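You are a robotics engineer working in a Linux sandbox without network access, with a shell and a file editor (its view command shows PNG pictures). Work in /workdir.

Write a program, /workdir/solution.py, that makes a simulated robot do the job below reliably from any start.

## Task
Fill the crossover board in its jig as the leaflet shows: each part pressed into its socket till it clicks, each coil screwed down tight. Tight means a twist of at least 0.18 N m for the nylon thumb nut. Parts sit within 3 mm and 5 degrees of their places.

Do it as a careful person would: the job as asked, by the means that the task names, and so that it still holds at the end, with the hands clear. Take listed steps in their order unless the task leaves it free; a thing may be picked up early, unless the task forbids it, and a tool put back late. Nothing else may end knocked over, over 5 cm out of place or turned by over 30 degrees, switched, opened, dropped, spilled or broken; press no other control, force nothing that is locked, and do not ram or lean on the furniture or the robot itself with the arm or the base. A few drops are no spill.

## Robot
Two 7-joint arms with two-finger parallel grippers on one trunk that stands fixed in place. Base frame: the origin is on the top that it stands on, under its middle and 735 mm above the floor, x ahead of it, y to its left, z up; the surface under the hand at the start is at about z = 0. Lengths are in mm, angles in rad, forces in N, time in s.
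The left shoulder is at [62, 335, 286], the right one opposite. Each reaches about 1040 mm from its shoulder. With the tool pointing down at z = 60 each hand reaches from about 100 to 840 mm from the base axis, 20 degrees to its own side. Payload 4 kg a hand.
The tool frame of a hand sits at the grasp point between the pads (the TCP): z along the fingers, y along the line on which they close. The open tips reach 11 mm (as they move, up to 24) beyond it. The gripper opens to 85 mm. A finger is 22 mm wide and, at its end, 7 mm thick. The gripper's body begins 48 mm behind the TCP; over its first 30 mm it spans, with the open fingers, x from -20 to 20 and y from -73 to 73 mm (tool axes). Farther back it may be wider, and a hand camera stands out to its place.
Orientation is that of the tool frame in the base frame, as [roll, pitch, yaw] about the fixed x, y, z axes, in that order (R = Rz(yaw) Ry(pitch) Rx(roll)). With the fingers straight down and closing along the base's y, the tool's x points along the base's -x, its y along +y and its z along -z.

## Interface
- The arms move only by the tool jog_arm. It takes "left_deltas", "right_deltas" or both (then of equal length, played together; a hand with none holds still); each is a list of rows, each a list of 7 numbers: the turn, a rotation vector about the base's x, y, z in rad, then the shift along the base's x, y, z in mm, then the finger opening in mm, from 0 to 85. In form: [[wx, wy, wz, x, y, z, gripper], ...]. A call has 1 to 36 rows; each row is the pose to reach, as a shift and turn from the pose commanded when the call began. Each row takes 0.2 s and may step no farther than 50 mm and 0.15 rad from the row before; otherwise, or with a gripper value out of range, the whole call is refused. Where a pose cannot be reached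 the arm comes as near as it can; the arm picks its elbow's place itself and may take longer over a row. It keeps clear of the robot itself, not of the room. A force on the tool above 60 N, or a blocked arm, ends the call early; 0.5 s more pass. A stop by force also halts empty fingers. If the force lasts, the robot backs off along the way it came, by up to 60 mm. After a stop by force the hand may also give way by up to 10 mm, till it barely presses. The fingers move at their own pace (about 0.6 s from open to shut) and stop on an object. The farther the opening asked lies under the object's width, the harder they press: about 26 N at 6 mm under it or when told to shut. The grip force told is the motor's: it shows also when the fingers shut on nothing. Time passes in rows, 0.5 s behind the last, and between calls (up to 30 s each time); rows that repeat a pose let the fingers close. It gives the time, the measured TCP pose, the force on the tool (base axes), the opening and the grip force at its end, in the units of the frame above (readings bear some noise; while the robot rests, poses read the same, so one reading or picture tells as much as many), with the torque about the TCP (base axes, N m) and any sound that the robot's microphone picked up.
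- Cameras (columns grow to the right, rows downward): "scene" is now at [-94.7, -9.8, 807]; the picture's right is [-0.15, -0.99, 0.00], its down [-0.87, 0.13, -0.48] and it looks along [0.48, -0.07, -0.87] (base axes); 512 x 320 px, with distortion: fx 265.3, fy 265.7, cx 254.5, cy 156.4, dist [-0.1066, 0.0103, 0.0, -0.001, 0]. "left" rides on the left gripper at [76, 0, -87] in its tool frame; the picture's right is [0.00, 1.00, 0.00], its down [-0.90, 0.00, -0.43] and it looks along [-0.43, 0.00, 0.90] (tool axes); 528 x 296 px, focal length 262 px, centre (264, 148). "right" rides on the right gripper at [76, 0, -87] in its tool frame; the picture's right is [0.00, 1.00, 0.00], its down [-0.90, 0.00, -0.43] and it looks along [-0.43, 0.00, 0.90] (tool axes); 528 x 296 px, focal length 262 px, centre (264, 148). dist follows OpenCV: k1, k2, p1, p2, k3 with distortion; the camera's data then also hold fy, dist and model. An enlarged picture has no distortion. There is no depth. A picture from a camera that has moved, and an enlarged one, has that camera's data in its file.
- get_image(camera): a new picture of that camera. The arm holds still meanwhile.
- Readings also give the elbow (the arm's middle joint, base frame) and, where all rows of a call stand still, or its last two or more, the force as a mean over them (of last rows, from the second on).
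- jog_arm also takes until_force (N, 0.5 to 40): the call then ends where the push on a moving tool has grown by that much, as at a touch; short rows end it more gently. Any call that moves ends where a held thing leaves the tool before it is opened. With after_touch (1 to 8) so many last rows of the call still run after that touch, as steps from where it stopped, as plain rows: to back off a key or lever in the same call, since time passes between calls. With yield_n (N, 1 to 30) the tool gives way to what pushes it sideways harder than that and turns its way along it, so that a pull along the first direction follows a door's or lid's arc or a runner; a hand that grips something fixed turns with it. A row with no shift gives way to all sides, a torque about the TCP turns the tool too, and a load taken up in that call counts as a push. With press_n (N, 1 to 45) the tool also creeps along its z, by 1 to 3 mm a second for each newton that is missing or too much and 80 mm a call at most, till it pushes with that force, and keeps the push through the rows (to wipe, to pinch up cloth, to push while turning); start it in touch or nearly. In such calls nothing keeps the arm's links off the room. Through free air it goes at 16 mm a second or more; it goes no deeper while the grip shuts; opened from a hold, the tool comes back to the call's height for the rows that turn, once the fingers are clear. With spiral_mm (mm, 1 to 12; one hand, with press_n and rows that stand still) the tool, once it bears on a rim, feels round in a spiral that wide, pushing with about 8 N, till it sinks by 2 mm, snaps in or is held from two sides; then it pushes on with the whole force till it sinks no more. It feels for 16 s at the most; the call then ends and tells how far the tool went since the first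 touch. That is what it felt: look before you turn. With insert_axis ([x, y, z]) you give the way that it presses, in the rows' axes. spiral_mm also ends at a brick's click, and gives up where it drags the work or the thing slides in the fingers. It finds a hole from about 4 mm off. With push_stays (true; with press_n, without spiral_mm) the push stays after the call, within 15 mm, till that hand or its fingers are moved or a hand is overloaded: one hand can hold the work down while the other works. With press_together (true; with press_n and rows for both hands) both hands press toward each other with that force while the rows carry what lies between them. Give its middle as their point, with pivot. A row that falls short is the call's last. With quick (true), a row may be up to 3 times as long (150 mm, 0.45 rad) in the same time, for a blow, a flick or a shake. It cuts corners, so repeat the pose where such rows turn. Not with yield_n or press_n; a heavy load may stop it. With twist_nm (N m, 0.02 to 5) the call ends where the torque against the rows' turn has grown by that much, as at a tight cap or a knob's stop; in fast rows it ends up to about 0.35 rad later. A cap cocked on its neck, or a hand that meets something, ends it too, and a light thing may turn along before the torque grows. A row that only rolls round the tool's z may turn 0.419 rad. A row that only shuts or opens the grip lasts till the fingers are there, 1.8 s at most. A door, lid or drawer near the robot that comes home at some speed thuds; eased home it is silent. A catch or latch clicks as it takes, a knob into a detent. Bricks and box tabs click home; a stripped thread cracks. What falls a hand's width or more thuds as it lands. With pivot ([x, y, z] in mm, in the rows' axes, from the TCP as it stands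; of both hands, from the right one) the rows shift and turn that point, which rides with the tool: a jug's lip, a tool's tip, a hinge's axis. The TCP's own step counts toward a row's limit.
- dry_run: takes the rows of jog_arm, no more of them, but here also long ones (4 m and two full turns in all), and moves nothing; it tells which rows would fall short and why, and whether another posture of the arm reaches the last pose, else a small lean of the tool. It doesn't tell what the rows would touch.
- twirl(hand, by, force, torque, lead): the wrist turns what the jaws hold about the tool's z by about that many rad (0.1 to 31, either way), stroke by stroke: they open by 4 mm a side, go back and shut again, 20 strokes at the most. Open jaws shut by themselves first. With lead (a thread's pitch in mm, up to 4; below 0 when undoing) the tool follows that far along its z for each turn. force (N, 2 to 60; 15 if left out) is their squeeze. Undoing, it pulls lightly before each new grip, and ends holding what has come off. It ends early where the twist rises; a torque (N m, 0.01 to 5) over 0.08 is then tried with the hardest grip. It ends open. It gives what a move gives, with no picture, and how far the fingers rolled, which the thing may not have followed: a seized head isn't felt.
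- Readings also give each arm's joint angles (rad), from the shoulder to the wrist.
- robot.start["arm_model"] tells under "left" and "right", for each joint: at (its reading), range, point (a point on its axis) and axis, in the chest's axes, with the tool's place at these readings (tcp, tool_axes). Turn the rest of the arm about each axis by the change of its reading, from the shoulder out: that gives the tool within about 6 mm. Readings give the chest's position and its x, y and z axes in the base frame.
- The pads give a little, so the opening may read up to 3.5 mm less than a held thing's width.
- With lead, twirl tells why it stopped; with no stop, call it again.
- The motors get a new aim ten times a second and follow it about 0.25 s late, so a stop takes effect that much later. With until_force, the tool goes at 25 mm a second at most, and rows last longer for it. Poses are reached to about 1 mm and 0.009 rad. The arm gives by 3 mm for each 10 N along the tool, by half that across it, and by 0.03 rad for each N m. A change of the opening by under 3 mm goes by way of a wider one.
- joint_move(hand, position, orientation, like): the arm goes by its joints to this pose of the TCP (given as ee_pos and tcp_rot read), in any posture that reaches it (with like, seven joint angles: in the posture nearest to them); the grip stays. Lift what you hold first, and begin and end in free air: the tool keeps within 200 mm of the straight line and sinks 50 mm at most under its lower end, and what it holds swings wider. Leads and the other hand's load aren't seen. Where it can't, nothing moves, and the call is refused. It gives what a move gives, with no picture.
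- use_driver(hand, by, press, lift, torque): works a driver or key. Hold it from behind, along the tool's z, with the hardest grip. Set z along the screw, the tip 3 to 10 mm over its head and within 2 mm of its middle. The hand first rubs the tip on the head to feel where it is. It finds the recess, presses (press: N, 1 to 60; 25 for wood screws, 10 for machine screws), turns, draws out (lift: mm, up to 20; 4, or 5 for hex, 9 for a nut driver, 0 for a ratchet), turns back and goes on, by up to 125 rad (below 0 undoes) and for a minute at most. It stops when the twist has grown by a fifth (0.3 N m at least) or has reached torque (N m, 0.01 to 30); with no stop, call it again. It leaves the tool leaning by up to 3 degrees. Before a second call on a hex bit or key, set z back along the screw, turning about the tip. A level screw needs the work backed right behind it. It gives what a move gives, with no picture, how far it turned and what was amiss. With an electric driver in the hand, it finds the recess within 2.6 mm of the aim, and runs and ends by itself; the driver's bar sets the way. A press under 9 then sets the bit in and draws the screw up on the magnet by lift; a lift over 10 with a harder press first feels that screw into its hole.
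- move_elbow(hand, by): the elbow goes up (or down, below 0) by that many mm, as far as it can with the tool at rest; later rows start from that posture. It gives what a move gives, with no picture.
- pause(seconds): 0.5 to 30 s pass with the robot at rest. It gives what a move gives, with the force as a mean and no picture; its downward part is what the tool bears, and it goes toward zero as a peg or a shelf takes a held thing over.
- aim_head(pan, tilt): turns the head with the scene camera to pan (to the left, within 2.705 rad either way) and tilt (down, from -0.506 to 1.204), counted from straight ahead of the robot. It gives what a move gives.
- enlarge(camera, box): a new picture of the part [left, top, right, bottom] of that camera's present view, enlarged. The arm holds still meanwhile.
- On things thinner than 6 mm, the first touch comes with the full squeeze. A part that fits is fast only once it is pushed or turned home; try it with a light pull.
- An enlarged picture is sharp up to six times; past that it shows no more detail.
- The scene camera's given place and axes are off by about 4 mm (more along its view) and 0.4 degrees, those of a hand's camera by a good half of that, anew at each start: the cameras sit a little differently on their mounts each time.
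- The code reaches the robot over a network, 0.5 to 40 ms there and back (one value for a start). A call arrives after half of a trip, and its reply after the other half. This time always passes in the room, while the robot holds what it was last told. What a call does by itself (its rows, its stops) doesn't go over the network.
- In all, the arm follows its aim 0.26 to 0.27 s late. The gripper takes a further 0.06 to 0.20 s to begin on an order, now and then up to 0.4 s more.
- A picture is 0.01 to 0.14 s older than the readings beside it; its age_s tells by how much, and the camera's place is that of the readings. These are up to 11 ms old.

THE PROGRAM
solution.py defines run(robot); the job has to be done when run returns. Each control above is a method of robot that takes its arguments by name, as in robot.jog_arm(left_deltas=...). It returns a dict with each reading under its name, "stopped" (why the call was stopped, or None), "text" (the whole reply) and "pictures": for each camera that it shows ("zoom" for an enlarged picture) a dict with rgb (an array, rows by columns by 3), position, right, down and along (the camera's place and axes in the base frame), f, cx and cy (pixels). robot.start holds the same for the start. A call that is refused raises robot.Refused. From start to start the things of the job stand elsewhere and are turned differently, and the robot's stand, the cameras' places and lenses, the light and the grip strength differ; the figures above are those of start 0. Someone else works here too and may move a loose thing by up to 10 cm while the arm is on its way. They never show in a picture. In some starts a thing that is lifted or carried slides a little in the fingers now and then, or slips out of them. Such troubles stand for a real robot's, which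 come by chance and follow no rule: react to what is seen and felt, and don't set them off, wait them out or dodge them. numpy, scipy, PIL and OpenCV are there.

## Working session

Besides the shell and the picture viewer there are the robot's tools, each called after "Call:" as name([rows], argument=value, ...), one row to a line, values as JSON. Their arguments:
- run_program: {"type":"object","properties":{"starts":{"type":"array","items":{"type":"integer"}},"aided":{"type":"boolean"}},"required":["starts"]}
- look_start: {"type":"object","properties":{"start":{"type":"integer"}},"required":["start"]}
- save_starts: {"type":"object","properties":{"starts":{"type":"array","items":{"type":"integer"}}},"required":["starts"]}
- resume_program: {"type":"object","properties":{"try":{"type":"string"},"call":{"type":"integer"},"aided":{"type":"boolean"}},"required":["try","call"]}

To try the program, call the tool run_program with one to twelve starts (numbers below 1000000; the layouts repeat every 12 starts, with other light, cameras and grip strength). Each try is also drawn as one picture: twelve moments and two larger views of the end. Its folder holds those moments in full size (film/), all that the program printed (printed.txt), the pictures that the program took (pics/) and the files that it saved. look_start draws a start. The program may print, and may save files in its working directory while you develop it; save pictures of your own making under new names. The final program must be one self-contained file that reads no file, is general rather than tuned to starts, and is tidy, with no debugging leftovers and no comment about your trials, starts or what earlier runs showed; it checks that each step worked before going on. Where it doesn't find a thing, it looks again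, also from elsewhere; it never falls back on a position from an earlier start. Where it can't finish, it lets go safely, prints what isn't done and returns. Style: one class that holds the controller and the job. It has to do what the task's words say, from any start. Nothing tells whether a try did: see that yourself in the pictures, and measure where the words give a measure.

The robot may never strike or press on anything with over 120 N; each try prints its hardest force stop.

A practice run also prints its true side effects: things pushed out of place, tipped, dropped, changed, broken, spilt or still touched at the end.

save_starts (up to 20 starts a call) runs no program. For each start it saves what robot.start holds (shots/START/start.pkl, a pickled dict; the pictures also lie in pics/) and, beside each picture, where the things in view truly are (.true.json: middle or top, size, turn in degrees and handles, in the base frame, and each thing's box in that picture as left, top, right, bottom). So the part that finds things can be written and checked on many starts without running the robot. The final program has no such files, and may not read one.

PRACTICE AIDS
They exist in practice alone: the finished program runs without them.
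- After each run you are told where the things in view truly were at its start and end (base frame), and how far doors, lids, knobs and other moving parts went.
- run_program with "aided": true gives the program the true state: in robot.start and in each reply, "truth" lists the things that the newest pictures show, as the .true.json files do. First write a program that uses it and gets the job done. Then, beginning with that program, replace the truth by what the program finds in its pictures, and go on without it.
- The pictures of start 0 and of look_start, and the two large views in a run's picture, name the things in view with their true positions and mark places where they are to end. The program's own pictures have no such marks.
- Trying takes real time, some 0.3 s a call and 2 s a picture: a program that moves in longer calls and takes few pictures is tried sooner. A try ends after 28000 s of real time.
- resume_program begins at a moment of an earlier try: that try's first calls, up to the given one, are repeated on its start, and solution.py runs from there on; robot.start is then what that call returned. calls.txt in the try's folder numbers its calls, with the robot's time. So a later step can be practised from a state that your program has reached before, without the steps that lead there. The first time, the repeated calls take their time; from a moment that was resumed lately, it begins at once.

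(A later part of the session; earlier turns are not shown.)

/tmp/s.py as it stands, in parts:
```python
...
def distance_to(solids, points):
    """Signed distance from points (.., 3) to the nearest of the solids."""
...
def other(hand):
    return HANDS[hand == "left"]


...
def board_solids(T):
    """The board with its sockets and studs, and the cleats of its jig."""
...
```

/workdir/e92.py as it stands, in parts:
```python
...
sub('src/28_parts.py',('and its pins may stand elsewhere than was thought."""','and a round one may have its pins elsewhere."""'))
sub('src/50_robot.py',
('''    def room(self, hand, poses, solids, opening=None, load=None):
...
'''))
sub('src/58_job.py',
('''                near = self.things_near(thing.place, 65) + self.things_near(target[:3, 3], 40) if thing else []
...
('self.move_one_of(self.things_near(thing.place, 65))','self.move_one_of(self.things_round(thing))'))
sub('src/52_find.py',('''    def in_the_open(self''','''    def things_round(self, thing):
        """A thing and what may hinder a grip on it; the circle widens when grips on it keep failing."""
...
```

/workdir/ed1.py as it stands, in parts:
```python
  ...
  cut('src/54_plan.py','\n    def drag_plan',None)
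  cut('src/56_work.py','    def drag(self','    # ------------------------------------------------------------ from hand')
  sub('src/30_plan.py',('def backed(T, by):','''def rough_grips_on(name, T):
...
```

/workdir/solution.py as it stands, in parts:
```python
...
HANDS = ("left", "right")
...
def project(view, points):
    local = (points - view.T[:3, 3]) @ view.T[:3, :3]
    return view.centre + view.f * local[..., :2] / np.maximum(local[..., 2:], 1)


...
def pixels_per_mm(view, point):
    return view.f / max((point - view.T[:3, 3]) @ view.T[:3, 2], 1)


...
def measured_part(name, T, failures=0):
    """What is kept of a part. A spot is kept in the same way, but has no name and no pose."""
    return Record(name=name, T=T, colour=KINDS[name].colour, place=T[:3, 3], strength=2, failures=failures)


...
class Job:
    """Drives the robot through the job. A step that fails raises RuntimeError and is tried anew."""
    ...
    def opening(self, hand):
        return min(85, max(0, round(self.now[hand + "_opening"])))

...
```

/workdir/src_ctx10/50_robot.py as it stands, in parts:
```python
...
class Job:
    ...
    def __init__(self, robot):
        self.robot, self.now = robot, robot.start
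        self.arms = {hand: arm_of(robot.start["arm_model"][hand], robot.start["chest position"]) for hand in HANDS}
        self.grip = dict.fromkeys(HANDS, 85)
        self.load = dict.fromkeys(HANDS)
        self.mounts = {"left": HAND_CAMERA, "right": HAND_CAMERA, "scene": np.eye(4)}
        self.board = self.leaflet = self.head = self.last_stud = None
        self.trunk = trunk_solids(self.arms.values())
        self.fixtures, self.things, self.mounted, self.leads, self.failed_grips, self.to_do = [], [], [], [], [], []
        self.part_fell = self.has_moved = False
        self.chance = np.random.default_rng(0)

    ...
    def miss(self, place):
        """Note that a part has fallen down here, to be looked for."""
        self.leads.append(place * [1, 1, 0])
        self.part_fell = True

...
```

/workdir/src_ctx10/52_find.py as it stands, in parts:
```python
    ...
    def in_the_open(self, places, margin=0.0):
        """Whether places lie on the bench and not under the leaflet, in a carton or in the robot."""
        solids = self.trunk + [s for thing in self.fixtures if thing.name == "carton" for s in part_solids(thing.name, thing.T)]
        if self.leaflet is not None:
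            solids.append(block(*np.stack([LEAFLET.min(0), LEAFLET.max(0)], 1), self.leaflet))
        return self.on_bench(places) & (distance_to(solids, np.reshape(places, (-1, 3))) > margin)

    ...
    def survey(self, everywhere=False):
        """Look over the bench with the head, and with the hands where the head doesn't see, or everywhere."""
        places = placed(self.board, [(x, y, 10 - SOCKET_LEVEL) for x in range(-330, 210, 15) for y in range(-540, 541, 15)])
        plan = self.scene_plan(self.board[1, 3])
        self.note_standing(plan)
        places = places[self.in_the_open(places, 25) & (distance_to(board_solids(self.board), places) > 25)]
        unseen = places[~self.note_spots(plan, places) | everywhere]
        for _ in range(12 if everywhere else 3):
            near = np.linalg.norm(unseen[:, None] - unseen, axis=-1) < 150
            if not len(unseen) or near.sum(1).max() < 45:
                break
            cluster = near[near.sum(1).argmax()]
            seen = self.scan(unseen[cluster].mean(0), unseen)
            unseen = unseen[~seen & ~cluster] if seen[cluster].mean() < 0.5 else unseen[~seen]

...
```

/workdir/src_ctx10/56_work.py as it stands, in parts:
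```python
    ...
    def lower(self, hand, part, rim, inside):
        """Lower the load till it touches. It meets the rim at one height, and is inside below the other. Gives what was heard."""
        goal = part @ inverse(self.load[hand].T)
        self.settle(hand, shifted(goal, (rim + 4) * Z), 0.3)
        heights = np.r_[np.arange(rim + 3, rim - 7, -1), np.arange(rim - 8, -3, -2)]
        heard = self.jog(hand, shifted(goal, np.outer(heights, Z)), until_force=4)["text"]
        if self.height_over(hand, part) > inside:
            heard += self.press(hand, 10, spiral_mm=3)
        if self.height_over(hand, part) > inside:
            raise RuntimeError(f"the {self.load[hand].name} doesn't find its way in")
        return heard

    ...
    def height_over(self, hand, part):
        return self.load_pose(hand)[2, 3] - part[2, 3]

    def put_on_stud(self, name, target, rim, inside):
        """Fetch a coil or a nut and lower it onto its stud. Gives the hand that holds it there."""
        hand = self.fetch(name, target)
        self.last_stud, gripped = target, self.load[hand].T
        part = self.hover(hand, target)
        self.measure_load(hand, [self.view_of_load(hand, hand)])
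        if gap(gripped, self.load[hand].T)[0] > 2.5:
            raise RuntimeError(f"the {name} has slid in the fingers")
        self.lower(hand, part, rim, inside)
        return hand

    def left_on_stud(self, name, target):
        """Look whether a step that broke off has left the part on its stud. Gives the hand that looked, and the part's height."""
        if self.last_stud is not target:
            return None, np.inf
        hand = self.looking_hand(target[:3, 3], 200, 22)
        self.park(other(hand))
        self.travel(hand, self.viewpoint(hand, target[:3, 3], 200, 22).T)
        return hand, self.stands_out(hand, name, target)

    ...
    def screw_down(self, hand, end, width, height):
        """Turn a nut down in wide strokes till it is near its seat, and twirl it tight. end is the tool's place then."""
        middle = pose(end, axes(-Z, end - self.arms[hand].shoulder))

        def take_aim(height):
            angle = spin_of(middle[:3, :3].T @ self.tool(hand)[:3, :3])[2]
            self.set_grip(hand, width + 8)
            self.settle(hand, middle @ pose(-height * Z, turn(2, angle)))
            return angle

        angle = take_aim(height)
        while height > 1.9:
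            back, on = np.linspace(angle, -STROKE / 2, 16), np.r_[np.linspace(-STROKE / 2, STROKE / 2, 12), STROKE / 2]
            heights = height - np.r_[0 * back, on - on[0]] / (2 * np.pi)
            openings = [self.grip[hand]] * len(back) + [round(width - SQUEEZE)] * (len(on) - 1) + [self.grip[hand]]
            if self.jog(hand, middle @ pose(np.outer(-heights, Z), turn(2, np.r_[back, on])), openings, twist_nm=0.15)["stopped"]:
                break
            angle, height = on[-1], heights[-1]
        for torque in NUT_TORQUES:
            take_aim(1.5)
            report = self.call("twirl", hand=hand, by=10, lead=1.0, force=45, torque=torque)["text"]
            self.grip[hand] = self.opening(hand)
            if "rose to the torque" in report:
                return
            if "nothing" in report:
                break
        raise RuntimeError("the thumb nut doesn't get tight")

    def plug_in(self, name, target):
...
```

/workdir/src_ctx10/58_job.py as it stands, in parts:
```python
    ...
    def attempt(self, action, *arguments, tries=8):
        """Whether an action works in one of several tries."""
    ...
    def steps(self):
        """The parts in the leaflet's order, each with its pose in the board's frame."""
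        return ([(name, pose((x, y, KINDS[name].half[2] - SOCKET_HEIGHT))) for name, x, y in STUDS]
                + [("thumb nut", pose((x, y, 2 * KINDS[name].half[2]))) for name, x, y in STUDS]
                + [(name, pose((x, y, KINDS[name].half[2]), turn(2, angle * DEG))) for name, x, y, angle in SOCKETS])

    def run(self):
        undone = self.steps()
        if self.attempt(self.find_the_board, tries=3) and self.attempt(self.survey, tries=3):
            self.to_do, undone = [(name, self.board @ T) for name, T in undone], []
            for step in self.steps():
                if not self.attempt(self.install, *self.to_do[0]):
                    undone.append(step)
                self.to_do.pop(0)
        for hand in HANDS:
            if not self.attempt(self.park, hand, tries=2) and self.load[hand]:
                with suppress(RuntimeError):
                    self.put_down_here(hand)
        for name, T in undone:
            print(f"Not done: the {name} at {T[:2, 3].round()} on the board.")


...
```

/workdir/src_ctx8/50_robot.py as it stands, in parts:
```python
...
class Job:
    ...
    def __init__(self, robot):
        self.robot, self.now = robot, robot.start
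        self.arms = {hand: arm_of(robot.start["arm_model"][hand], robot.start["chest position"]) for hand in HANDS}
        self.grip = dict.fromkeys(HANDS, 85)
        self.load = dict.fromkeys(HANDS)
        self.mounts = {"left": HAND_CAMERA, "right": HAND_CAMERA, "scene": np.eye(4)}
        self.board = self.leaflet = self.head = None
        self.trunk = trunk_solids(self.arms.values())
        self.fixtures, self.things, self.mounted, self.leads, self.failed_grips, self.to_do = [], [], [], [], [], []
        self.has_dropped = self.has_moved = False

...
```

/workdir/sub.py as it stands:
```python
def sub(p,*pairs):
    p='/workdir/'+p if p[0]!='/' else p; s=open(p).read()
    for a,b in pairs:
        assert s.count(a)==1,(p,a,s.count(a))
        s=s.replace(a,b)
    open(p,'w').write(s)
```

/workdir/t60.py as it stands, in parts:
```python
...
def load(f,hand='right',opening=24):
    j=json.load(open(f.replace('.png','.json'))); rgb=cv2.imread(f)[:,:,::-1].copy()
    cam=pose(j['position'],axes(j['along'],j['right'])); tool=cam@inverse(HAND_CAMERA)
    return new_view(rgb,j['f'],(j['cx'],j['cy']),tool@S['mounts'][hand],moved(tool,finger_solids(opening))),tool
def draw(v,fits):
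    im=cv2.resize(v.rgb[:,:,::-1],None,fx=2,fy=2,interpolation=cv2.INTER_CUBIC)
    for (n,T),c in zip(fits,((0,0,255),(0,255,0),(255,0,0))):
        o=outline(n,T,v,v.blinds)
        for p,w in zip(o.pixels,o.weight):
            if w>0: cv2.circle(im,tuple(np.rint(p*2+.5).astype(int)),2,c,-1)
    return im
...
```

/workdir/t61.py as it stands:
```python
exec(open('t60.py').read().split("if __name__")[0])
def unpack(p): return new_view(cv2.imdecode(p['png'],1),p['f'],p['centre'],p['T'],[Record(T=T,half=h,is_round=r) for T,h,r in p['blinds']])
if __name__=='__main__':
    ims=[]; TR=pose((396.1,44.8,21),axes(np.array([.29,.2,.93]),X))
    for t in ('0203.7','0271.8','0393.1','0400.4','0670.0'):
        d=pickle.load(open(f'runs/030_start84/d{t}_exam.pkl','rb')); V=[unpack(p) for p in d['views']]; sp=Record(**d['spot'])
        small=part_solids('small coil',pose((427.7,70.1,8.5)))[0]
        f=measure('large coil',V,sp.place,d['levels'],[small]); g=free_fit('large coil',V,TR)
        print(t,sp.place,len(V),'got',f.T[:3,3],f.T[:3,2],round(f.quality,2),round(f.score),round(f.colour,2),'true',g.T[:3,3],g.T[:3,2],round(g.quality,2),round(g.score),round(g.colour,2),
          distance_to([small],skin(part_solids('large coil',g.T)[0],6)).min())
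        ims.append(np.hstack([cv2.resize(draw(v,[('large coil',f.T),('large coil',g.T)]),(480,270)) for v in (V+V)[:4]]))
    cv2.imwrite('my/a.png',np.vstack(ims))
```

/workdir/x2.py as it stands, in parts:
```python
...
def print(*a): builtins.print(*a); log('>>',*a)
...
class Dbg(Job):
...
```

```bash
cd /workdir; python - <<'E'
from ed1 import *
sub('src/56_work.py',
('''        """Lower the load till it touches. It meets the rim at one height, and is inside below the other. Gives what was heard."""
''','''        """Lower the load till it touches. It meets the rim at one height, and is inside below the other. Gives what was heard.

        A nut on the tip of its stud stands hardly higher than one on the thread, so a nut is always felt in.
        """
'''),
('''        if self.height_over(hand, part) > inside:
            heard += self.press''','''        if self.height_over(hand, part) > inside or self.load[hand].name == "thumb nut":
            heard += self.press'''),
('''        self.last_stud, gripped = target, self.load[hand].T
''','''        gripped = self.load[hand].T
        self.studs_tried.append(target)
'''),
('''        if self.last_stud is not target:
''','''        if not any(T is target for T in self.studs_tried):
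'''),
('''            if "nothing" in report:
                break
''','''            if "nothing" in report:
                self.miss(end)
                raise RuntimeError("the thumb nut has left its stud")
'''))
sub('src/50_robot.py',
('''        self.board = self.leaflet = self.head = self.last_stud = None
''','''        self.board = self.leaflet = self.head = None
'''),
('''        self.fixtures, self.things, self.mounted, self.leads, self.failed_grips, self.to_do = [], [], [], [], [], []
''','''        self.fixtures, self.things, self.mounted, self.leads = [], [], [], []
        self.to_do, self.failed_grips, self.studs_tried = [], [], []
'''))
sub('src/52_find.py',
('''        """Look over the bench with the head, and with the hands where the head doesn't see, or everywhere."""
''','''        """Look over the bench with the head, and with the hands where the head doesn't see, or everywhere, the board too."""
        self.part_fell |= everywhere
'''),
('''        places = places[self.in_the_open(places, 25) & (distance_to(board_solids(self.board), places) > 25)]
''','''        places = places[self.in_the_open(places, 25) & ((distance_to(board_solids(self.board), places) > 25) | everywhere)]
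'''))
sub('src/58_job.py',
('''    def run(self):
        undone = self.steps()
        if self.attempt(self.find_the_board, tries=3) and self.attempt(self.survey, tries=3):
            self.to_do, undone = [(name, self.board @ T) for name, T in undone], []
            for step in self.steps():
                if not self.attempt(self.install, *self.to_do[0]):
                    undone.append(step)
                self.to_do.pop(0)
''','''    def work_through(self, steps):
        """Take these steps in their order. Gives those that are left undone."""
        self.to_do, undone = list(steps), []
        for step in steps:
            if not self.attempt(self.install, *step):
                undone.append(step)
            self.to_do.pop(0)
        return undone

    def run(self):
        undone = self.steps()
        if self.attempt(self.find_the_board, tries=3) and self.attempt(self.survey, tries=3):
            undone = [(name, self.board @ T) for name, T in undone]
            for _ in range(2):
                undone = self.work_through(undone)
'''),
('''        for name, T in undone:
            print(f"Not done: the {name} at {T[:2, 3].round()} on the board.")
''','''        for name, _ in undone:
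            print(f"Not done: a {name} isn't mounted.")
'''))
E
cat src/*.py > /tmp/s.py; python t50.py; grep -n "last_stud" src/*.py x2.py; diff <(cat src_ctx10/*.py) /tmp/s.py
```

```text
unused top ['run']
unused methods ['__init__']
unused attrs set()
unused record fields set()
2132 lines; >140: 0 >130: 19 >120: 76
969c969
<     if fit.quality < 0.08 and fit.colour < 0.5:
---
>     if fit.quality < 0.08 and fit.colour < 0.3:
1183c1183
<         self.board = self.leaflet = self.head = self.last_stud = None
---
>         self.board = self.leaflet = self.head = None
1185c1185,1186
<         self.fixtures, self.things, self.mounted, self.leads, self.failed_grips, self.to_do = [], [], [], [], [], []
---
>         self.fixtures, self.things, self.mounted, self.leads = [], [], [], []
>         self.to_do, self.failed_grips, self.studs_tried = [], [], []
1534c1535,1536
<         """Look over the bench with the head, and with the hands where the head doesn't see, or everywhere."""
---
>         """Look over the bench with the head, and with the hands where the head doesn't see, or everywhere, the board too."""
>         self.part_fell |= everywhere
1538c1540
<         places = places[self.in_the_open(places, 25) & (distance_to(board_solids(self.board), places) > 25)]
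---
>         places = places[self.in_the_open(places, 25) & ((distance_to(board_solids(self.board), places) > 25) | everywhere)]
1879c1881,1884
<         """Lower the load till it touches. It meets the rim at one height, and is inside below the other. Gives what was heard."""
---
>         """Lower the load till it touches. It meets the rim at one height, and is inside below the other. Gives what was heard.
> 
>         A nut on the tip of its stud stands hardly higher than one on the thread, so a nut is always felt in.
>         """
1884c1889
<         if self.height_over(hand, part) > inside:
---
>         if self.height_over(hand, part) > inside or self.load[hand].name == "thumb nut":
1899c1904,1905
<         self.last_stud, gripped = target, self.load[hand].T
---
>         gripped = self.load[hand].T
>         self.studs_tried.append(target)
1909c1915
<         if self.last_stud is not target:
---
>         if not any(T is target for T in self.studs_tried):
1964c1970,1971
<                 break
---
>                 self.miss(end)
>                 raise RuntimeError("the thumb nut has left its stud")
2099a2107,2115
>     def work_through(self, steps):
>         """Take these steps in their order. Gives those that are left undone."""
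>         self.to_do, undone = list(steps), []
>         for step in steps:
>             if not self.attempt(self.install, *step):
>                 undone.append(step)
>             self.to_do.pop(0)
>         return undone
> 
2103,2107c2119,2121
<             self.to_do, undone = [(name, self.board @ T) for name, T in undone], []
<             for step in self.steps():
<                 if not self.attempt(self.install, *self.to_do[0]):
<                     undone.append(step)
<                 self.to_do.pop(0)
---
>             undone = [(name, self.board @ T) for name, T in undone]
>             for _ in range(2):
>                 undone = self.work_through(undone)
2112,2113c2126,2127
<         for name, T in undone:
<             print(f"Not done: the {name} at {T[:2, 3].round()} on the board.")
---
>         for name, _ in undone:
>             print(f"Not done: a {name} isn't mounted.")
```

```bash
cd /workdir; python - <<'E'
from ed1 import *
sub('src/58_job.py',
('''        undone = self.steps()
        if self.attempt(self.find_the_board, tries=3) and self.attempt(self.survey, tries=3):
            undone = [(name, self.board @ T) for name, T in undone]
            for _ in range(2):
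                undone = self.work_through(undone)
''','''        undone = ["the whole board"]
        if self.attempt(self.find_the_board, tries=3) and self.attempt(self.survey, tries=3):
            skipped = self.work_through([(name, self.board @ T) for name, T in self.steps()])
            undone = [f"the {name} at {T[:2, 3].round()}" for name, T in self.work_through(skipped)]
'''),
('''        for name, _ in undone:
            print(f"Not done: a {name} isn't mounted.")
''','''        for what in undone:
            print(f"Not done: {what}.")
'''))
E
cat x3.py; ls shots | tr '\n' ' '
```

```text
_jog=Dbg.jog; _lg=Dbg.let_go; INJ=dict(strokes=0,coil=0)
def jog(self,hand,path,openings=None,**o):
    if 'twist_nm' in o:
        INJ['strokes']+=1
        if INJ['strokes']==11: raise RuntimeError('INJECTED stroke')
    return _jog(self,hand,path,openings,**o)
def let_go(self,hand,play=8):
    n=self.load[hand] and self.load[hand].name; on=n and self.on_board(self.load_pose(hand)[:3,3]); _lg(self,hand,play)
    if n=='small coil' and on and not INJ['coil']: INJ['coil']=1; raise RuntimeError('INJECTED coil')
Dbg.jog=jog; Dbg.let_go=let_go
0 1 10 11 2 3 4 5 6 7 8 9 
```

Call:
save_starts(starts=[84])

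```text
shots/84: start.pkl, pics/000_scene.true.json, pics/000_right.true.json, pics/000_left.true.json
```

```bash
cd /workdir; cat > mk_res.py <<'E'
import pickle,base64,glob,numpy as np
exec(''.join(open(f).read() for f in sorted(glob.glob('src/*.py'))))
st=pickle.load(open('shots/84/start.pkl','rb')); S=pickle.load(open('runs/030_start84/state0074.pkl','rb'))
keep=dict(arm_model=st['arm_model'],chest=st['chest position'],pics={c:dict(f=p['f'],cx=p['cx'],cy=p['cy'],shape=p['rgb'].shape) for c,p in st['pictures'].items()},
  S={k:S[k] for k in ('mounts','board','leaflet','fixtures','head','things')})
open('res_tail.py','w').write(f'''
import base64
K=pickle.loads(base64.b64decode({base64.b64encode(pickle.dumps(keep))!r}))
class Wrap:
    def __init__(s,r):
        s.r=r; s.Refused=r.Refused; now=r.pause(seconds=0.5)
        s.start=dict(now,arm_model=K['arm_model'],pictures={{c:dict(p,rgb=np.zeros(p['shape'],np.uint8)) for c,p in K['pics'].items()}}); s.start['chest position']=K['chest']
    def __getattr__(s,n): return getattr(s.r,n)
def run(robot):
    global J
    J=Dbg(Wrap(robot)); vars(J).update(K['S'])
    J.things=[t for t in J.things if t.colour not in ('coil','white','grey')]
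    J.grip={{h:J.opening(h) for h in HANDS}}
    steps=[(n,J.board@T) for n,T in Job.steps(J)]
    J.mounted=[measured_part(n,T) for n,T in steps[:5]]; J.studs_tried=[steps[5][1]]
    J.miss(steps[5][1][:3,3])
    try: print(J.work_through(steps[5:6]))
    except Exception: print(traceback.format_exc())
''')
E
python mk_res.py; cat src/*.py x2.py res_tail.py > solution.py
```

```text
(no output)
```

Call:
resume_program(try="027_start84", call=399)

```text
start 84: the program ran to its end; ended at 1827 s after 571 calls; force stops 0; side effects: xo nut0 is still touched; picture: runs/034_start84/film.png
truly, at the start (base frame, mm): large copper coil middle [388.0, 143.0, 12.0], turned 136.0 degrees; medium copper coil middle [460.0, 303.0, 10.0], turned 170.0 degrees; small copper coil middle [428.0, 71.0, 9.0], turned 0.0 degrees; blue capacitor middle [144.0, -213.0, 10.0], turned -98.0 degrees; ceramic resistor middle [225.0, 277.0, 6.0], turned 73.0 degrees; yellow capacitor middle [202.0, -271.0, 9.0], turned 84.0 degrees; ceramic resistor middle [155.0, -81.0, 6.0], turned -53.0 degrees; ceramic resistor middle [151.0, -323.0, 6.0], turned 168.0 degrees; yellow capacitor middle [189.0, 143.0, 9.0], turned 177.0 degrees; blue capacitor middle [291.0, -328.0, 15.0], turned -87.0 degrees; green terminal block middle [424.0, -450.0, 7.0], turned 1.0 degrees; red capacitor middle [387.0, 299.0, 6.0], turned -113.0 degrees; plug-in fuse middle [190.0, -187.0, 5.0], turned 54.0 degrees; grey terminal block middle [468.0, -132.0, 7.0], turned -78.0 degrees; red capacitor middle [456.0, 193.0, 6.0], turned 89.0 degrees; grey terminal block middle [221.0, -105.0, 7.0], turned 95.0 degrees
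truly, at the end (base frame, mm): large copper coil middle [372.0, -83.0, 26.0], turned 101.0 degrees; medium copper coil middle [373.0, -169.0, 24.0], turned 114.0 degrees; small copper coil middle [372.0, -254.0, 22.0], turned -20.0 degrees; blue capacitor middle [144.0, -213.0, 10.0], turned -98.0 degrees; ceramic resistor middle [225.0, 277.0, 6.0], turned 73.0 degrees; yellow capacitor middle [202.0, -271.0, 9.0], turned 84.0 degrees; ceramic resistor middle [155.0, -81.0, 6.0], turned -53.0 degrees; ceramic resistor middle [151.0, -323.0, 6.0], turned 168.0 degrees; yellow capacitor middle [189.0, 143.0, 9.0], turned 177.0 degrees; blue capacitor middle [292.0, -329.0, 15.0], turned -88.0 degrees; green terminal block middle [424.0, -450.0, 7.0], turned 1.0 degrees; red capacitor middle [387.0, 299.0, 6.0], turned -113.0 degrees; plug-in fuse middle [190.0, -187.0, 5.0], turned 54.0 degrees; grey terminal block middle [428.0, 100.0, 7.0], turned 60.0 degrees; red capacitor middle [456.0, 193.0, 6.0], turned 89.0 degrees; grey terminal block middle [221.0, -105.0, 7.0], turned 95.0 degrees
Trouble at 1109 s: the thumb nut isn't where it was.
Trouble at 1361 s: the thumb nut can't be made out in the right hand.
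Trouble at 1454 s: the thumb nut can't be made out in the right hand.
Trouble at 1552 s: the thumb nut can't be made out in the left hand.
Trouble at 1618 s: the thumb nut has slid in the fingers.
Trouble at 1697 s: the thumb nut has slid in the fingers.
Trouble at 1761 s: the thumb nut has slid in the fingers.
Trouble at 1827 s: the thumb nut can't be made out in the left hand.
[('thumb nut', array([[   1.  ,    0.  ,    0.  ,  371.98],
       [  -0.  ,    1.  ,   -0.  , -255.05],
       [  -0.  ,    0.  ,    1.  ,   37.72],
       [   0.  ,    0.  ,    0.  ,    1.  ]]))]
```

```bash
cd /workdir; cp final_v1.py solution.py; cut -c1-230 runs/034_start84/log.txt | grep -v "examine.*\[\]$" | head -120; ls runs/034_start84/*.pkl | grep -v exam | tr '\n' ' '
cat > t64.py <<'E'
exec(open('t61.py').read().split("if __name__=='__main__':\n    ims=[]; TR")[0])
ims=[]
for f in sys.argv[1:]:
    d=pickle.load(open(f,'rb'))
    for p in d['views'][:2]:
        v=unpack(p); fits=[(d['name'],d['T'])] if 'T' in d else [(x['name'],x['T']) for x in d['fits']]
        im=cv2.resize(draw(v,fits),(480,270)); cv2.putText(im,f.split('/')[-1],(5,20),0,.6,(0,255,255),2); ims.append(im)
while len(ims)%4: ims.append(0*ims[0])
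cv2.imwrite('my/a.png',np.vstack([np.hstack(ims[i:i+4]) for i in range(0,len(ims),4)]))
E
python t64.py runs/034_start84/d*_pick.pkl runs/034_start84/d*_held.pkl
```

```text
  931 scan [ 372. -255.    0.] [('yellow', [193.0, -245.0]), ('yellow', [210.0, -301.0]), ('yellow', [205.0, 57.0]), ('blue', [285.0, -233.0]), ('blue', [291.0, -282.0]), ('blue', [134.0, -161.0]), ('orange', [192.0, -200.0]), ('o
931 #9 real81 INSTALL thumb nut [ 372. -255.   38.]
    stands_out inf 
  948 examine white [154. -79.  10.] [0] ['resistor q0.66 s73 c0.67 w111 [153.1 -78.6   5.5] up[-0.  1.  0.]']
  961 examine white [ 494. -108.   10.] [0] ['thumb nut q0.66 s29 c1.00 w43 [500.2 -95.   12.8] up[-0.8  0.6 -0.2]']
  977 examine white [ 494. -108.   10.] [0] ['thumb nut q0.38 s44 c0.90 w116 [ 501.  -107.2   14.1] up[ 0.2  1.  -0.2]']
  994 examine grey [ 456. -154.   10.] [0] ['grey terminal block q0.54 s64 c0.85 w119 [ 470.  -132.     7.3] up[0. 1. 0.]']
  1057 #97 pick grey terminal block left [ 470. -132.    7.] c0.3 tilt0 play5 X grip[ 0.   18.31  0.3 ] z[ 0.   -1.   -0.02]
    in left d[ 1.09 -0.02  0.06] r[-0.03 -0.    0.27]
    closed left 21.0 20.6 21.7 [0.4, -0.1, -0.1]
  1089 set_aside left grey terminal block
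    at [425.14  99.92   7.  ]
  1100 #118 pick thumb nut left [ 501. -107.   14.] c3.2 tilt41 play5 X grip[  0.39  15.97 -24.19] z[-0.03 -0.65  0.76]
    ['install', 'mount_nut', 'put_on_stud', 'fetch', 'move_one_of', 'pick_up', 'pick_up']
>> Trouble at 1109 s: the thumb nut isn't where it was.
  1122 scan [ 501. -107.   14.] [('coil', [279.0, -334.0]), ('orange', [379.0, -245.0]), ('white', [353.0, -234.0]), ('grey', [323.0, -324.0]), ('grey', [292.0, -280.0])]
1122 #132 real339 INSTALL thumb nut [ 372. -255.   38.]
    stands_out inf 
  1156 examine grey [425. 100.   7.] [0] ['grey terminal block q0.51 s66 c0.61 w130 [425.9 101.5   7. ] up[0. 1. 0.]']
  1177 examine white [ 353. -234.   10.] [13.8, 20.8, np.float64(30.716102243423478)] ['thumb nut q0.60 s50 c0.68 w84 [ 361.  -224.8   25.6] up[-0.5  0.9 -0. ]']
  1221 #200 pick thumb nut left [ 361. -225.   26.] c4.8 tilt1 play5 Z grip[-3.11 16.89 -0.  ] z[ 0.51 -0.86  0.  ]
    in left d[ 0.39 -0.01  0.69] r[-0.2  -0.12  0.05]
    closed left 14.0 14.2 20.4 [0.6, -0.1, 0.2]
  1244 set_aside left thumb nut
    at [ 95.14 115.08  18.28]
  1261 examine white [ 95. 115.  18.] [0] ['thumb nut q0.53 s59 c0.56 w111 [ 96.2 125.1  11.8] up[ 0.5  0.9 -0. ]']
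  1261 #225 pick thumb nut right [ 96. 125.  12.] c3.1 tilt0 play5 X grip[ 6.27 11.92 -0.1 ] z[-0.47 -0.89  0.01]
    in right d[ 0.25 -0.47  0.85] r[-0.09  0.23  0.03]
    closed right 23.6 23.2 21.5 [0.1, 0.4, 0.4]
  1289 set_aside right thumb nut
    1296 #241 jog_arm right {'until_force': 4} F[-0.9, -0.6, 0.4] p[103.4, 119.6, 25.9] op23.2 ["stopped in row 16 (right hand): the force on the tool changed by as much as was asked; the commanded pose now lies on the row's line,
    at [ 95.14 115.08  14.45]
  1317 examine white [ 95. 115.  14.] [0] ['thumb nut q0.52 s70 c0.63 w133 [104.1 125.    7. ] up[ 0. -0.  1.]']
  1329 examine yellow [194. 145.  10.] [0] ['yellow capacitor q0.74 s101 c0.98 w136 [192.3 143.4   9. ] up[ 0.  1. -0.]']
  1329 #261 pick thumb nut right [104. 125.   7.] c0.3 tilt0 play5 X grip[ 0.   -0.   18.26] z[ 0.  0. -1.]
    in right d[-0.05  0.06 -0.85] r[ 0.09 -0.23  0.13]
    closed right 23.6 23.8 21.8 [0.1, 0.3, 0.5]
    held thumb nut q0.18 s11 c0.03 w59 1 vs prior (tool) [-6.39  0.01 10.17] [-0.2  11.97  1.64] 
    ['install', 'mount_nut', 'put_on_stud', 'measure_load']
>> Trouble at 1361 s: the thumb nut can't be made out in the right hand.
  1361 set_aside right thumb nut
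    at [ 95.14 115.08   7.  ]
1372 #282 real613 INSTALL thumb nut [ 372. -255.   38.]
    stands_out inf 
  1395 examine white [ 95. 115.   7.] [0] ['thumb nut q0.55 s73 c0.73 w133 [ 97.9 114.8   7. ] up[ 0. -0.  1.]']
  1422 #324 pick thumb nut right [ 98. 115.   7.] c0.3 tilt0 play5 X grip[-0.   -0.   18.26] z[ 0.  0. -1.]
    in right d[ 0.58 -0.04  0.05] r[-0.09 -0.17 -0.26]
    closed right 23.6 23.9 18.5 [-0.2, 0.2, 0.3]
    held thumb nut q0.14 s8 c0.00 w57 1 vs prior (tool) [ 3.64  0.02 -4.87] [  0.15   5.67 -25.25] 
    ['install', 'mount_nut', 'put_on_stud', 'measure_load']
>> Trouble at 1454 s: the thumb nut can't be made out in the right hand.
  1454 set_aside right thumb nut
    1463 #343 jog_arm right {'until_force': 4} F[-0.3, 0.1, 0.3] p[140.8, 12.0, 25.2] op23.9 ["stopped in row 16 (right hand): the force on the tool changed by as much as was asked; the commanded pose now lies on the row's line, a
    at [140.09  10.05   7.  ]
1465 #345 real722 INSTALL thumb nut [ 372. -255.   38.]
    stands_out inf 
  1483 examine white [140.  10.   7.] [0] ['thumb nut q0.43 s57 c0.43 w133 [140.4  12.4   7. ] up[0. 0. 1.]']
  1496 examine grey [219. -88.  10.] [0] ['grey terminal block q0.47 s60 c0.48 w126 [ 224.3 -104.5    7. ] up[0. 1. 0.]']
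  1517 #386 pick thumb nut left [140.  12.   7.] c0.6 tilt0 play5 X grip[-0.    0.   18.25] z[ 0. -0. -1.]
    in left d[-0.29  0.26  0.86] r[ 0.09 -0.29  0.08]
    closed left 23.6 23.6 17.6 [0.1, 0.4, 0.0]
    held thumb nut q0.17 s10 c0.31 w56 1 vs prior (tool) [ 4.42  0.02 -5.26] [-0.1   9.19 -1.76] 
    ['install', 'mount_nut', 'put_on_stud', 'measure_load']
>> Trouble at 1552 s: the thumb nut can't be made out in the left hand.
  1552 set_aside left thumb nut
    1560 #407 jog_arm left {'until_force': 4} F[-0.9, -0.7, 0.4] p[141.1, 10.6, 25.4] op23.6 ["stopped in row 16 (left hand): the force on the tool changed by as much as was asked; the commanded pose now lies on the row's line, as
    at [140.09  10.05   7.  ]
1562 #409 real825 INSTALL thumb nut [ 372. -255.   38.]
    stands_out inf 
  1583 examine white [140.  10.   7.] [0] ['thumb nut q0.50 s66 c0.59 w132 [142.1  10.4   7. ] up[-0. -0.  1.]']
  1583 #427 pick thumb nut left [142.  10.   7.] c0.5 tilt0 play5 X grip[-0.   -0.   18.26] z[ 0.  0. -1.]
    in left d[ 0.03 -0.4   0.35] r[-0.32 -0.29  0.12]
    closed left 23.6 23.4 22.3 [-0.2, 0.2, 0.2]
    held thumb nut q0.23 s12 c0.65 w51 1 vs prior (tool) [-2.37 -0.02  7.2 ] [ -0.9  -23.64  -4.33] 
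    ['install', 'mount_nut', 'put_on_stud']
>> Trouble at 1618 s: the thumb nut has slid in the fingers.
  1618 set_aside left thumb nut
    at [155.09  -4.95   7.  ]
1630 #450 real890 INSTALL thumb nut [ 372. -255.   38.]
    stands_out inf 
  1652 examine white [155.  -5.   7.] [0] ['thumb nut q0.46 s61 c0.51 w133 [155.1  -2.3   7. ] up[-0. -0.  1.]']
  1664 #476 pick thumb nut left [155.  -2.   7.] c0.4 tilt0 play5 X grip[ 0.   -0.   18.25] z[-0.  0. -1.]
    in left d[ 0.27 -0.33  0.75] r[-0.02  0.   -0.13]
    closed left 23.6 23.5 18.1 [0.0, -0.3, 0.7]
    held thumb nut q0.22 s13 c0.55 w58 1 vs prior (tool) [-2.14  0.02  7.3 ] [-0.01  2.16  1.94] 
    ['install', 'mount_nut', 'put_on_stud']
>> Trouble at 1697 s: the thumb nut has slid in the fingers.
  1697 set_aside left thumb nut
    at [140.09  10.05   7.  ]
1706 #497 real969 INSTALL thumb nut [ 372. -255.   38.]
    stands_out inf 
  1727 examine white [140.  10.   7.] [0] ['thumb nut q0.45 s60 c0.40 w132 [135.7  10.2   7. ] up[-0. -0.  1.]']
  1727 #515 pick thumb nut left [136.  10.   7.] c0.6 tilt0 play5 X grip[ 0.78 -2.9  18.26] z[-0.  0. -1.]
    in left d[ 0.6   0.45 -0.75] r[ 0.09 -0.17 -0.31]
    closed left 23.6 24.2 17.5 [-0.7, 0.0, -0.4]
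    held thumb nut q0.24 s14 c0.41 w57 1 vs prior (tool) [ 2.78 -0.   -2.19] [ 0.1  17.07 -2.3 ] 
    ['install', 'mount_nut', 'put_on_stud']
>> Trouble at 1761 s: the thumb nut has slid in the fingers.
  1761 set_aside left thumb nut
    1770 #534 jog_arm left {'until_force': 4} F[0.7, 0.2, -0.2] p[142.2, 4.6, 27.0] op24.2 ["stopped in row 16 (left hand): the force on the tool changed by as much as was asked; the commanded pose now lies on the row's line, as f
    at [140.09  10.05   8.88]
1772 #536 real1039 INSTALL thumb nut [ 372. -255.   38.]
    stands_out inf 
  1793 examine white [140.  10.   9.] [0] ['thumb nut q0.45 s60 c0.41 w132 [138.   12.8   7. ] up[-0.  0.  1.]']
  1793 #554 pick thumb nut left [138.  13.   7.] c0.6 tilt0 play5 X grip[-0.    0.   18.25] z[ 0. -0. -1.]
    in left d[-0.53  0.57  0.05] r[ 0.21 -0.17  0.19]
    closed left 23.6 23.5 21.8 [-0.1, 0.3, 0.0]
    held thumb nut q0.18 s10 c0.33 w56 1 vs prior (tool) [ 4.17 -0.01 -5.5 ] [-0.14  7.39  1.06] 
    ['install', 'mount_nut', 'put_on_stud', 'measure_load']
>> Trouble at 1827 s: the thumb nut can't be made out in the left hand.
>> [('thumb nut', array([[   1.  ,    0.  ,    0.  ,  371.98],
       [  -0.  ,    1.  ,   -0.  , -255.05],
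       [  -0.  ,    0.  ,    1.  ,   37.72],
       [   0.  ,    0.  ,    0.  ,    1.  ]]))]
runs/034_start84/d0940.6_seat.pkl runs/034_start84/d1108.8_pick.pkl runs/034_start84/d1130.1_seat.pkl runs/034_start84/d1361.4_held.pkl runs/034_start84/d1379.9_seat.pkl runs/034_start84/d1454.1_held.pkl runs/034_start84/d1473.9_seat.pkl runs/034_start84/d1551.6_held.pkl runs/034_start84/d1576.4_seat.pkl runs/034_start84/d1618.3_held.pkl runs/034_start84/d1645.3_seat.pkl runs/034_start84/d1697.0_held.pkl runs/034_start84/d1720.9_seat.pkl runs/034_start84/d1761.2_held.pkl runs/034_start84/d1787.1_seat.pkl runs/034_start84/d1827.0_held.pkl runs/034_start84/state0009.pkl runs/034_start84/state0132.pkl runs/034_start84/state0282.pkl runs/034_start84/state0345.pkl runs/034_start84/state0409.pkl runs/034_start84/state0450.pkl runs/034_start84/state0497.pkl runs/034_start84/state0536.pkl 
```

View /workdir/my/a.png

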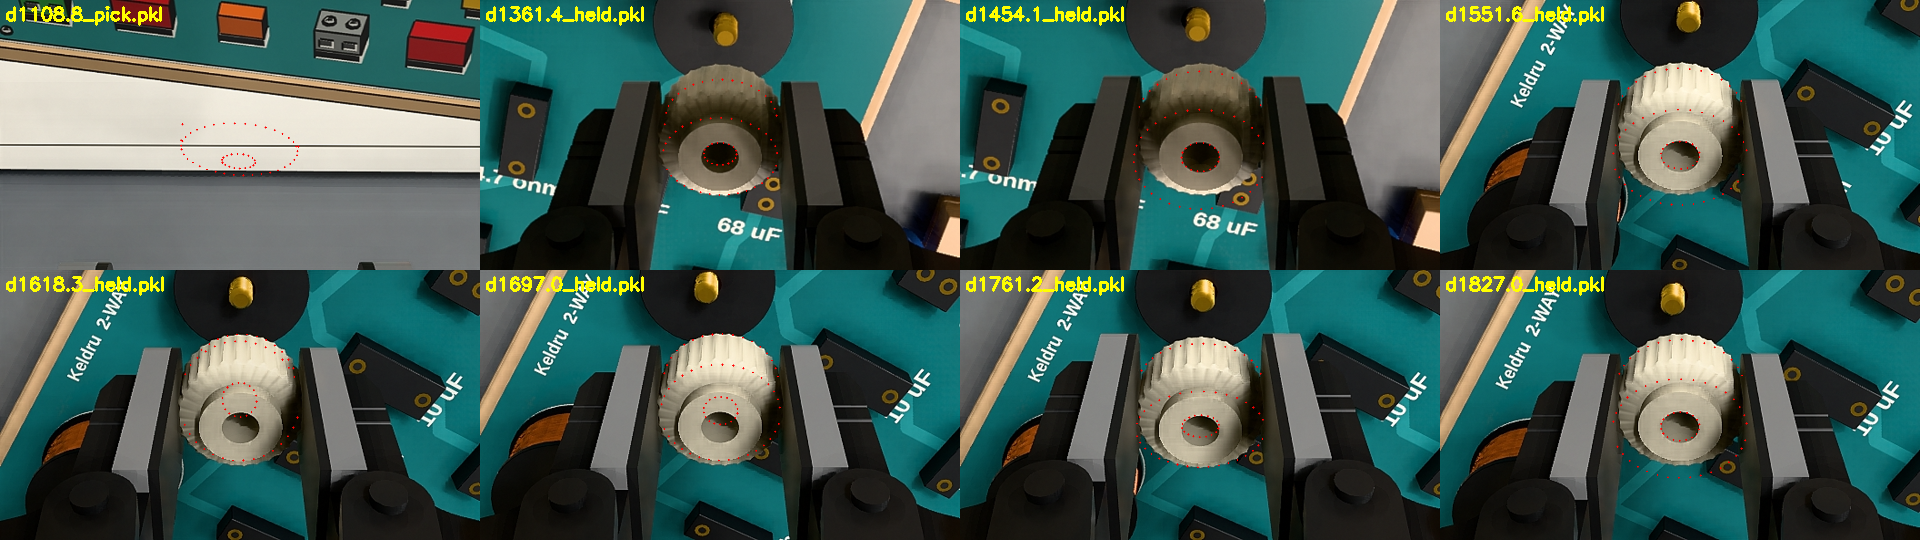

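```bash
cd /workdir; sed -n 80,160p src/30_plan.py; grep -n "def part_solids" -A16 src/*.py; grep -n "def tip_reach" -A6 src/*.py; grep -n "NUT_" src/*.py; ls runs/034_start84/*exam.pkl | tr '\n' ' '; python t64.py runs/034_start84/d{1177,1261,1317,1395,1483,1583}*_exam.pkl
```

```text
            points = placed(inverse(still) @ moving, hand_skin(round(opening))[portion])
            if clearance(hand_solids(round(still_opening)), points, least + 0.1, -np.inf).min() < least:
                return False
    return True


def takeovers(name, giver, width, margin=1.7, least_cover=6.4):
    """The deepest grips on a part's top end that keep clear of the giver's grip. Poses are in the part's frame."""
    kind, found = KINDS[name], []
    thickness, height = 2 * kind.half[1:]
    covers = np.arange(min(height - 4, 19), least_cover, -0.55)
    for roll in np.arctan2(giver[1, 1], giver[0, 1]) + np.arange(4) * 90 * DEG if kind.is_round else (0, np.pi):
        takers = pose(np.outer(height / 2 - covers + tip_reach(thickness), Z), turn(2, roll) @ axes(-Z, X))
        if clear_of_each_other(giver, width, takers[-1], thickness, margin):
            k = bisect_left(takers[:-1], True, key=lambda taker: clear_of_each_other(giver, width, taker, thickness, margin))
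            found.append(Record(T=takers[k], width=thickness, cost=25 / covers[k]))
    return sorted(found, key=lambda grip: grip.cost)


def inspection_poses(giver):
    """The two poses from which a hand that has given a part away looks at it."""
    return backed(giver, 70) @ pose(np.outer([105, -105], Y))


def meeting_poses(hand, giver, taker):
    """Poses of a part at which this hand might give it to the other, for two grips in the part's frame."""
    middle = giver[:3, 2] + taker[:3, 2]
    frame = axes(giver[:3, 2] - taker[:3, 2], middle if np.linalg.norm(middle) > 0.1 else giver[:3, 0])
    level = axes(-Y if hand == "left" else Y, -Z)
    turns = np.array([turn(2, yaw * DEG) @ turn(0, pitch * DEG) @ level @ turn(2, roll * DEG) @ frame.T
                      for yaw, pitch, roll in product((-40, -20, 0, 20, 40), (-15, 0, 15), range(-180, 180, 20))])
    turns = turns[np.maximum(turns[:, 2] @ giver[:3, 2], turns[:, 2] @ taker[:3, 2]) < 0.1]
    return pose(np.array(list(product((330, 400, 460), (-70, 0, 70), (90, 125, 170))))[:, None], turns).reshape(-1, 4, 4)


def openness(solids, places):
    """How freely a hand can get at places on the bench."""
    return sum(np.minimum(distance_to(solids, places + z * Z), enough) for z, enough in ((0, 50), (70, 100), (140, 110)))


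def hopeless(name, grips):
    """Infinite for grips from which a part can't be mounted.

    These are grips on its ends, on a nut from the side, and those that hide a round part's pins from the hand's camera.
    """
    kind, poor = KINDS[name], np.abs(grips[:, 2, 1]) > 0.5
    if name == "thumb nut":
        poor |= np.abs(grips[:, 2, 2]) < 0.99
    if kind.is_round and kind.pitch:
        poor |= (grips @ HAND_CAMERA)[:, 2, 3] > -kind.half[2] - 25
    return np.where(poor, np.inf, 0)


def flat_side(name, grips):
    """The share of the direction to the wrist, in a part's frame, that may point up when the part lies flat."""
    kind = KINDS[name]
    return -grips[..., :3, 2] * ([0, 0, 1] if kind.bore else [1, 1, 0] if kind.is_round else [0, 1, 0])


def can_lay_flat(name, grips):
    return np.linalg.norm(flat_side(name, grips), axis=-1) > 0.65


def unhandy(name, grips):
    """A cost for grips from which a part can't be laid flat."""
    return 3.0 * ~can_lay_flat(name, grips)


def resting_side(name, grip):
    """The direction in a part to turn up for putting it down: a flat side if the grip allows, else leaning toward one."""
    flat, wrist = flat_side(name, grip), -grip[:3, 2]
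    if can_lay_flat(name, grip):
        return unit(flat)
    if np.linalg.norm(flat) < 0.2:
        flat = Z if KINDS[name].bore else grip[:3, 0]
    return unit(wrist + 0.7 * unit(flat - wrist * (flat @ wrist)))
src/10_geometry.py:132:def part_solids(name, T=np.eye(4)):
src/10_geometry.py-133-    """A part's body, and a slab round its pins."""
src/10_geometry.py-134-    kind = KINDS[name]
src/10_geometry.py-135-    solids = [solid(T, kind.half, kind.is_round)]
src/10_geometry.py-136-    if kind.pitch:
src/10_geometry.py-137-        w, foot = kind.pitch / 2 + 0.7, -kind.half[2]
src/10_geometry.py-138-        solids.append(block((-w, w), (-0.7, 0.7), (foot - PIN_LENGTH, foot), T))
src/10_geometry.py-139-    return solids
src/10_geometry.py-140-
src/10_geometry.py-141-
src/10_geometry.py-142-def tip_reach(opening):
src/10_geometry.py-143-    """How far the finger tips stand beyond the TCP."""
src/10_geometry.py-144-    return np.sqrt(57.5 ** 2 - (opening / 2 - 5.5) ** 2) - 33.3
src/10_geometry.py-145-
src/10_geometry.py-146-
src/10_geometry.py-147-def finger_solids(opening):
src/10_geometry.py-148-    tip, solids = tip_reach(opening), []
src/10_geometry.py:142:def tip_reach(opening):
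src/10_geometry.py-143-    """How far the finger tips stand beyond the TCP."""
src/10_geometry.py-144-    return np.sqrt(57.5 ** 2 - (opening / 2 - 5.5) ** 2) - 33.3
src/10_geometry.py-145-
src/10_geometry.py-146-
src/10_geometry.py-147-def finger_solids(opening):
src/10_geometry.py-148-    tip, solids = tip_reach(opening), []
src/00_head.py:47:NUT_RIMS, NUT_DISH = ((11.45, 7.0), (11.7, -3.5)), 1.2
src/00_head.py:60:NUT_TORQUES = (0.3, 0.27, 0.24, 0.24, 0.24)
src/20_fit.py:38:        rims, dish = (NUT_RIMS, NUT_DISH) if name == "thumb nut" else (((half[0], half[2]), (half[0], -half[2])), 0)
src/56_work.py:227:        for torque in NUT_TORQUES:
runs/034_start84/d0976.8_exam.pkl runs/034_start84/d1002.8_exam.pkl runs/034_start84/d1011.9_exam.pkl runs/034_start84/d1022.4_exam.pkl runs/034_start84/d1036.7_exam.pkl runs/034_start84/d1048.3_exam.pkl runs/034_start84/d1057.2_exam.pkl runs/034_start84/d1136.4_exam.pkl runs/034_start84/d1155.7_exam.pkl runs/034_start84/d1191.0_exam.pkl runs/034_start84/d1202.0_exam.pkl runs/034_start84/d1211.5_exam.pkl runs/034_start84/d1220.9_exam.pkl runs/034_start84/d1261.1_exam.pkl runs/034_start84/d1316.9_exam.pkl runs/034_start84/d1395.3_exam.pkl runs/034_start84/d1406.5_exam.pkl runs/034_start84/d1414.2_exam.pkl runs/034_start84/d1421.7_exam.pkl runs/034_start84/d1482.7_exam.pkl runs/034_start84/d1496.2_exam.pkl runs/034_start84/d1506.7_exam.pkl runs/034_start84/d1516.9_exam.pkl runs/034_start84/d1583.1_exam.pkl runs/034_start84/d1652.2_exam.pkl runs/034_start84/d1664.4_exam.pkl runs/034_start84/d1727.4_exam.pkl runs/034_start84/d1792.9_exam.pkl Traceback (most recent call last):
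  File "/workdir/t64.py", line 4, in <module>
    d=pickle.load(open(f,'rb'))
                  ~~~~^^^^^^^^
FileNotFoundError: [Errno 2] No such file or directory: 'runs/034_start84/d1177*_exam.pkl'
```

View /workdir/my/a.png

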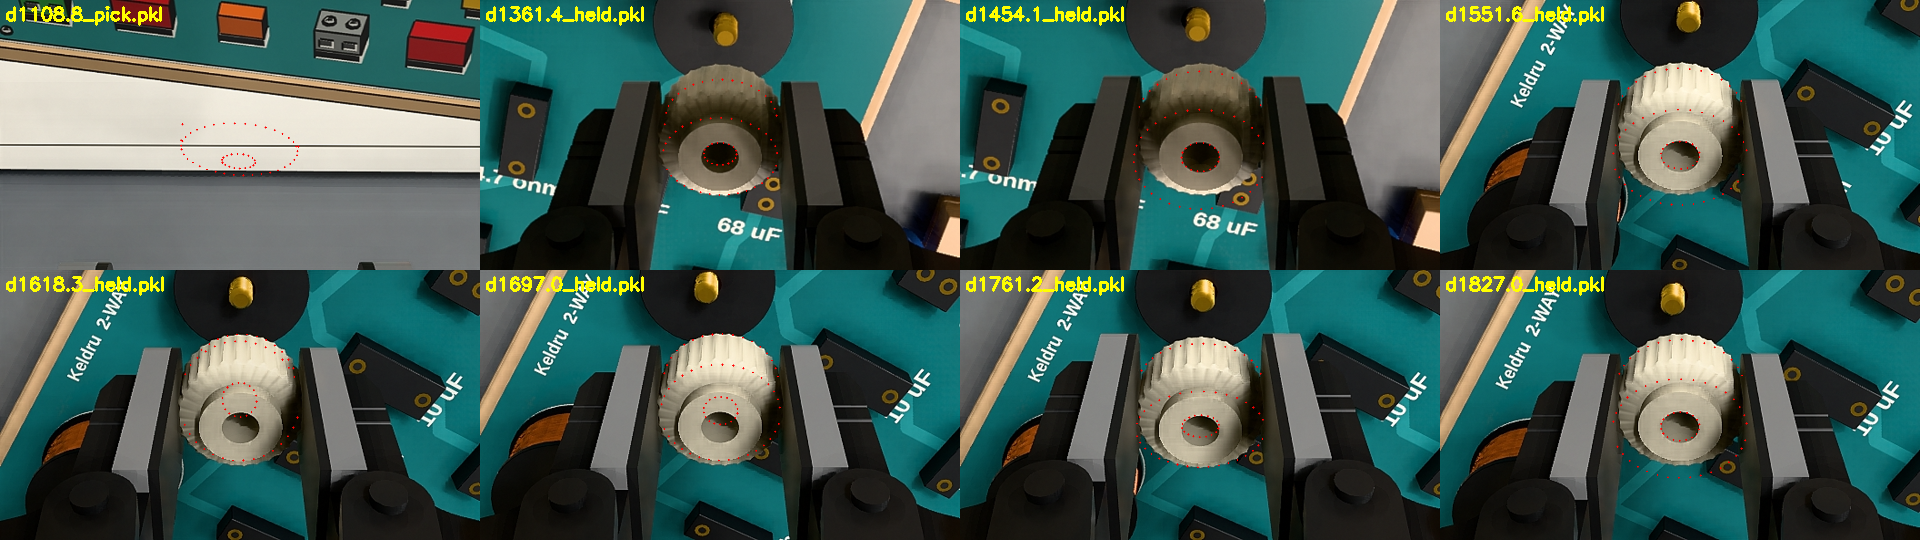

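```bash
cd /workdir; cmp solution.py final_v1.py && echo "solution is final_v1"
cat > t65.py <<'E'
exec(open('t61.py').read().split("if __name__=='__main__':\n    ims=[]; TR")[0])
ims=[]
for f in sys.argv[1:]:
    d=pickle.load(open(f,'rb'))
    for p in d['views'][:2]:
        v=unpack(p); T=d['fits'][0]['T']; c=project(v,T[:3,3]).astype(int); r=int(22*pixels_per_mm(v,T[:3,3]))
        im=np.pad(v.rgb[:,:,::-1],((r,r),(r,r),(0,0)))[c[1]:c[1]+2*r,c[0]:c[0]+2*r]
        im=cv2.resize(im,(400,400),interpolation=cv2.INTER_CUBIC); cv2.putText(im,f.split('/')[-1],(5,20),0,.6,(0,255,255),2); ims.append(im)
while len(ims)%4: ims.append(0*ims[0])
cv2.imwrite('my/a.png',np.vstack([np.hstack(ims[i:i+4]) for i in range(0,len(ims),4)]))
E
python t65.py runs/034_start84/d{1261.1,1316.9,1395.3,1482.7}_exam.pkl
```

```text
solution is final_v1
```

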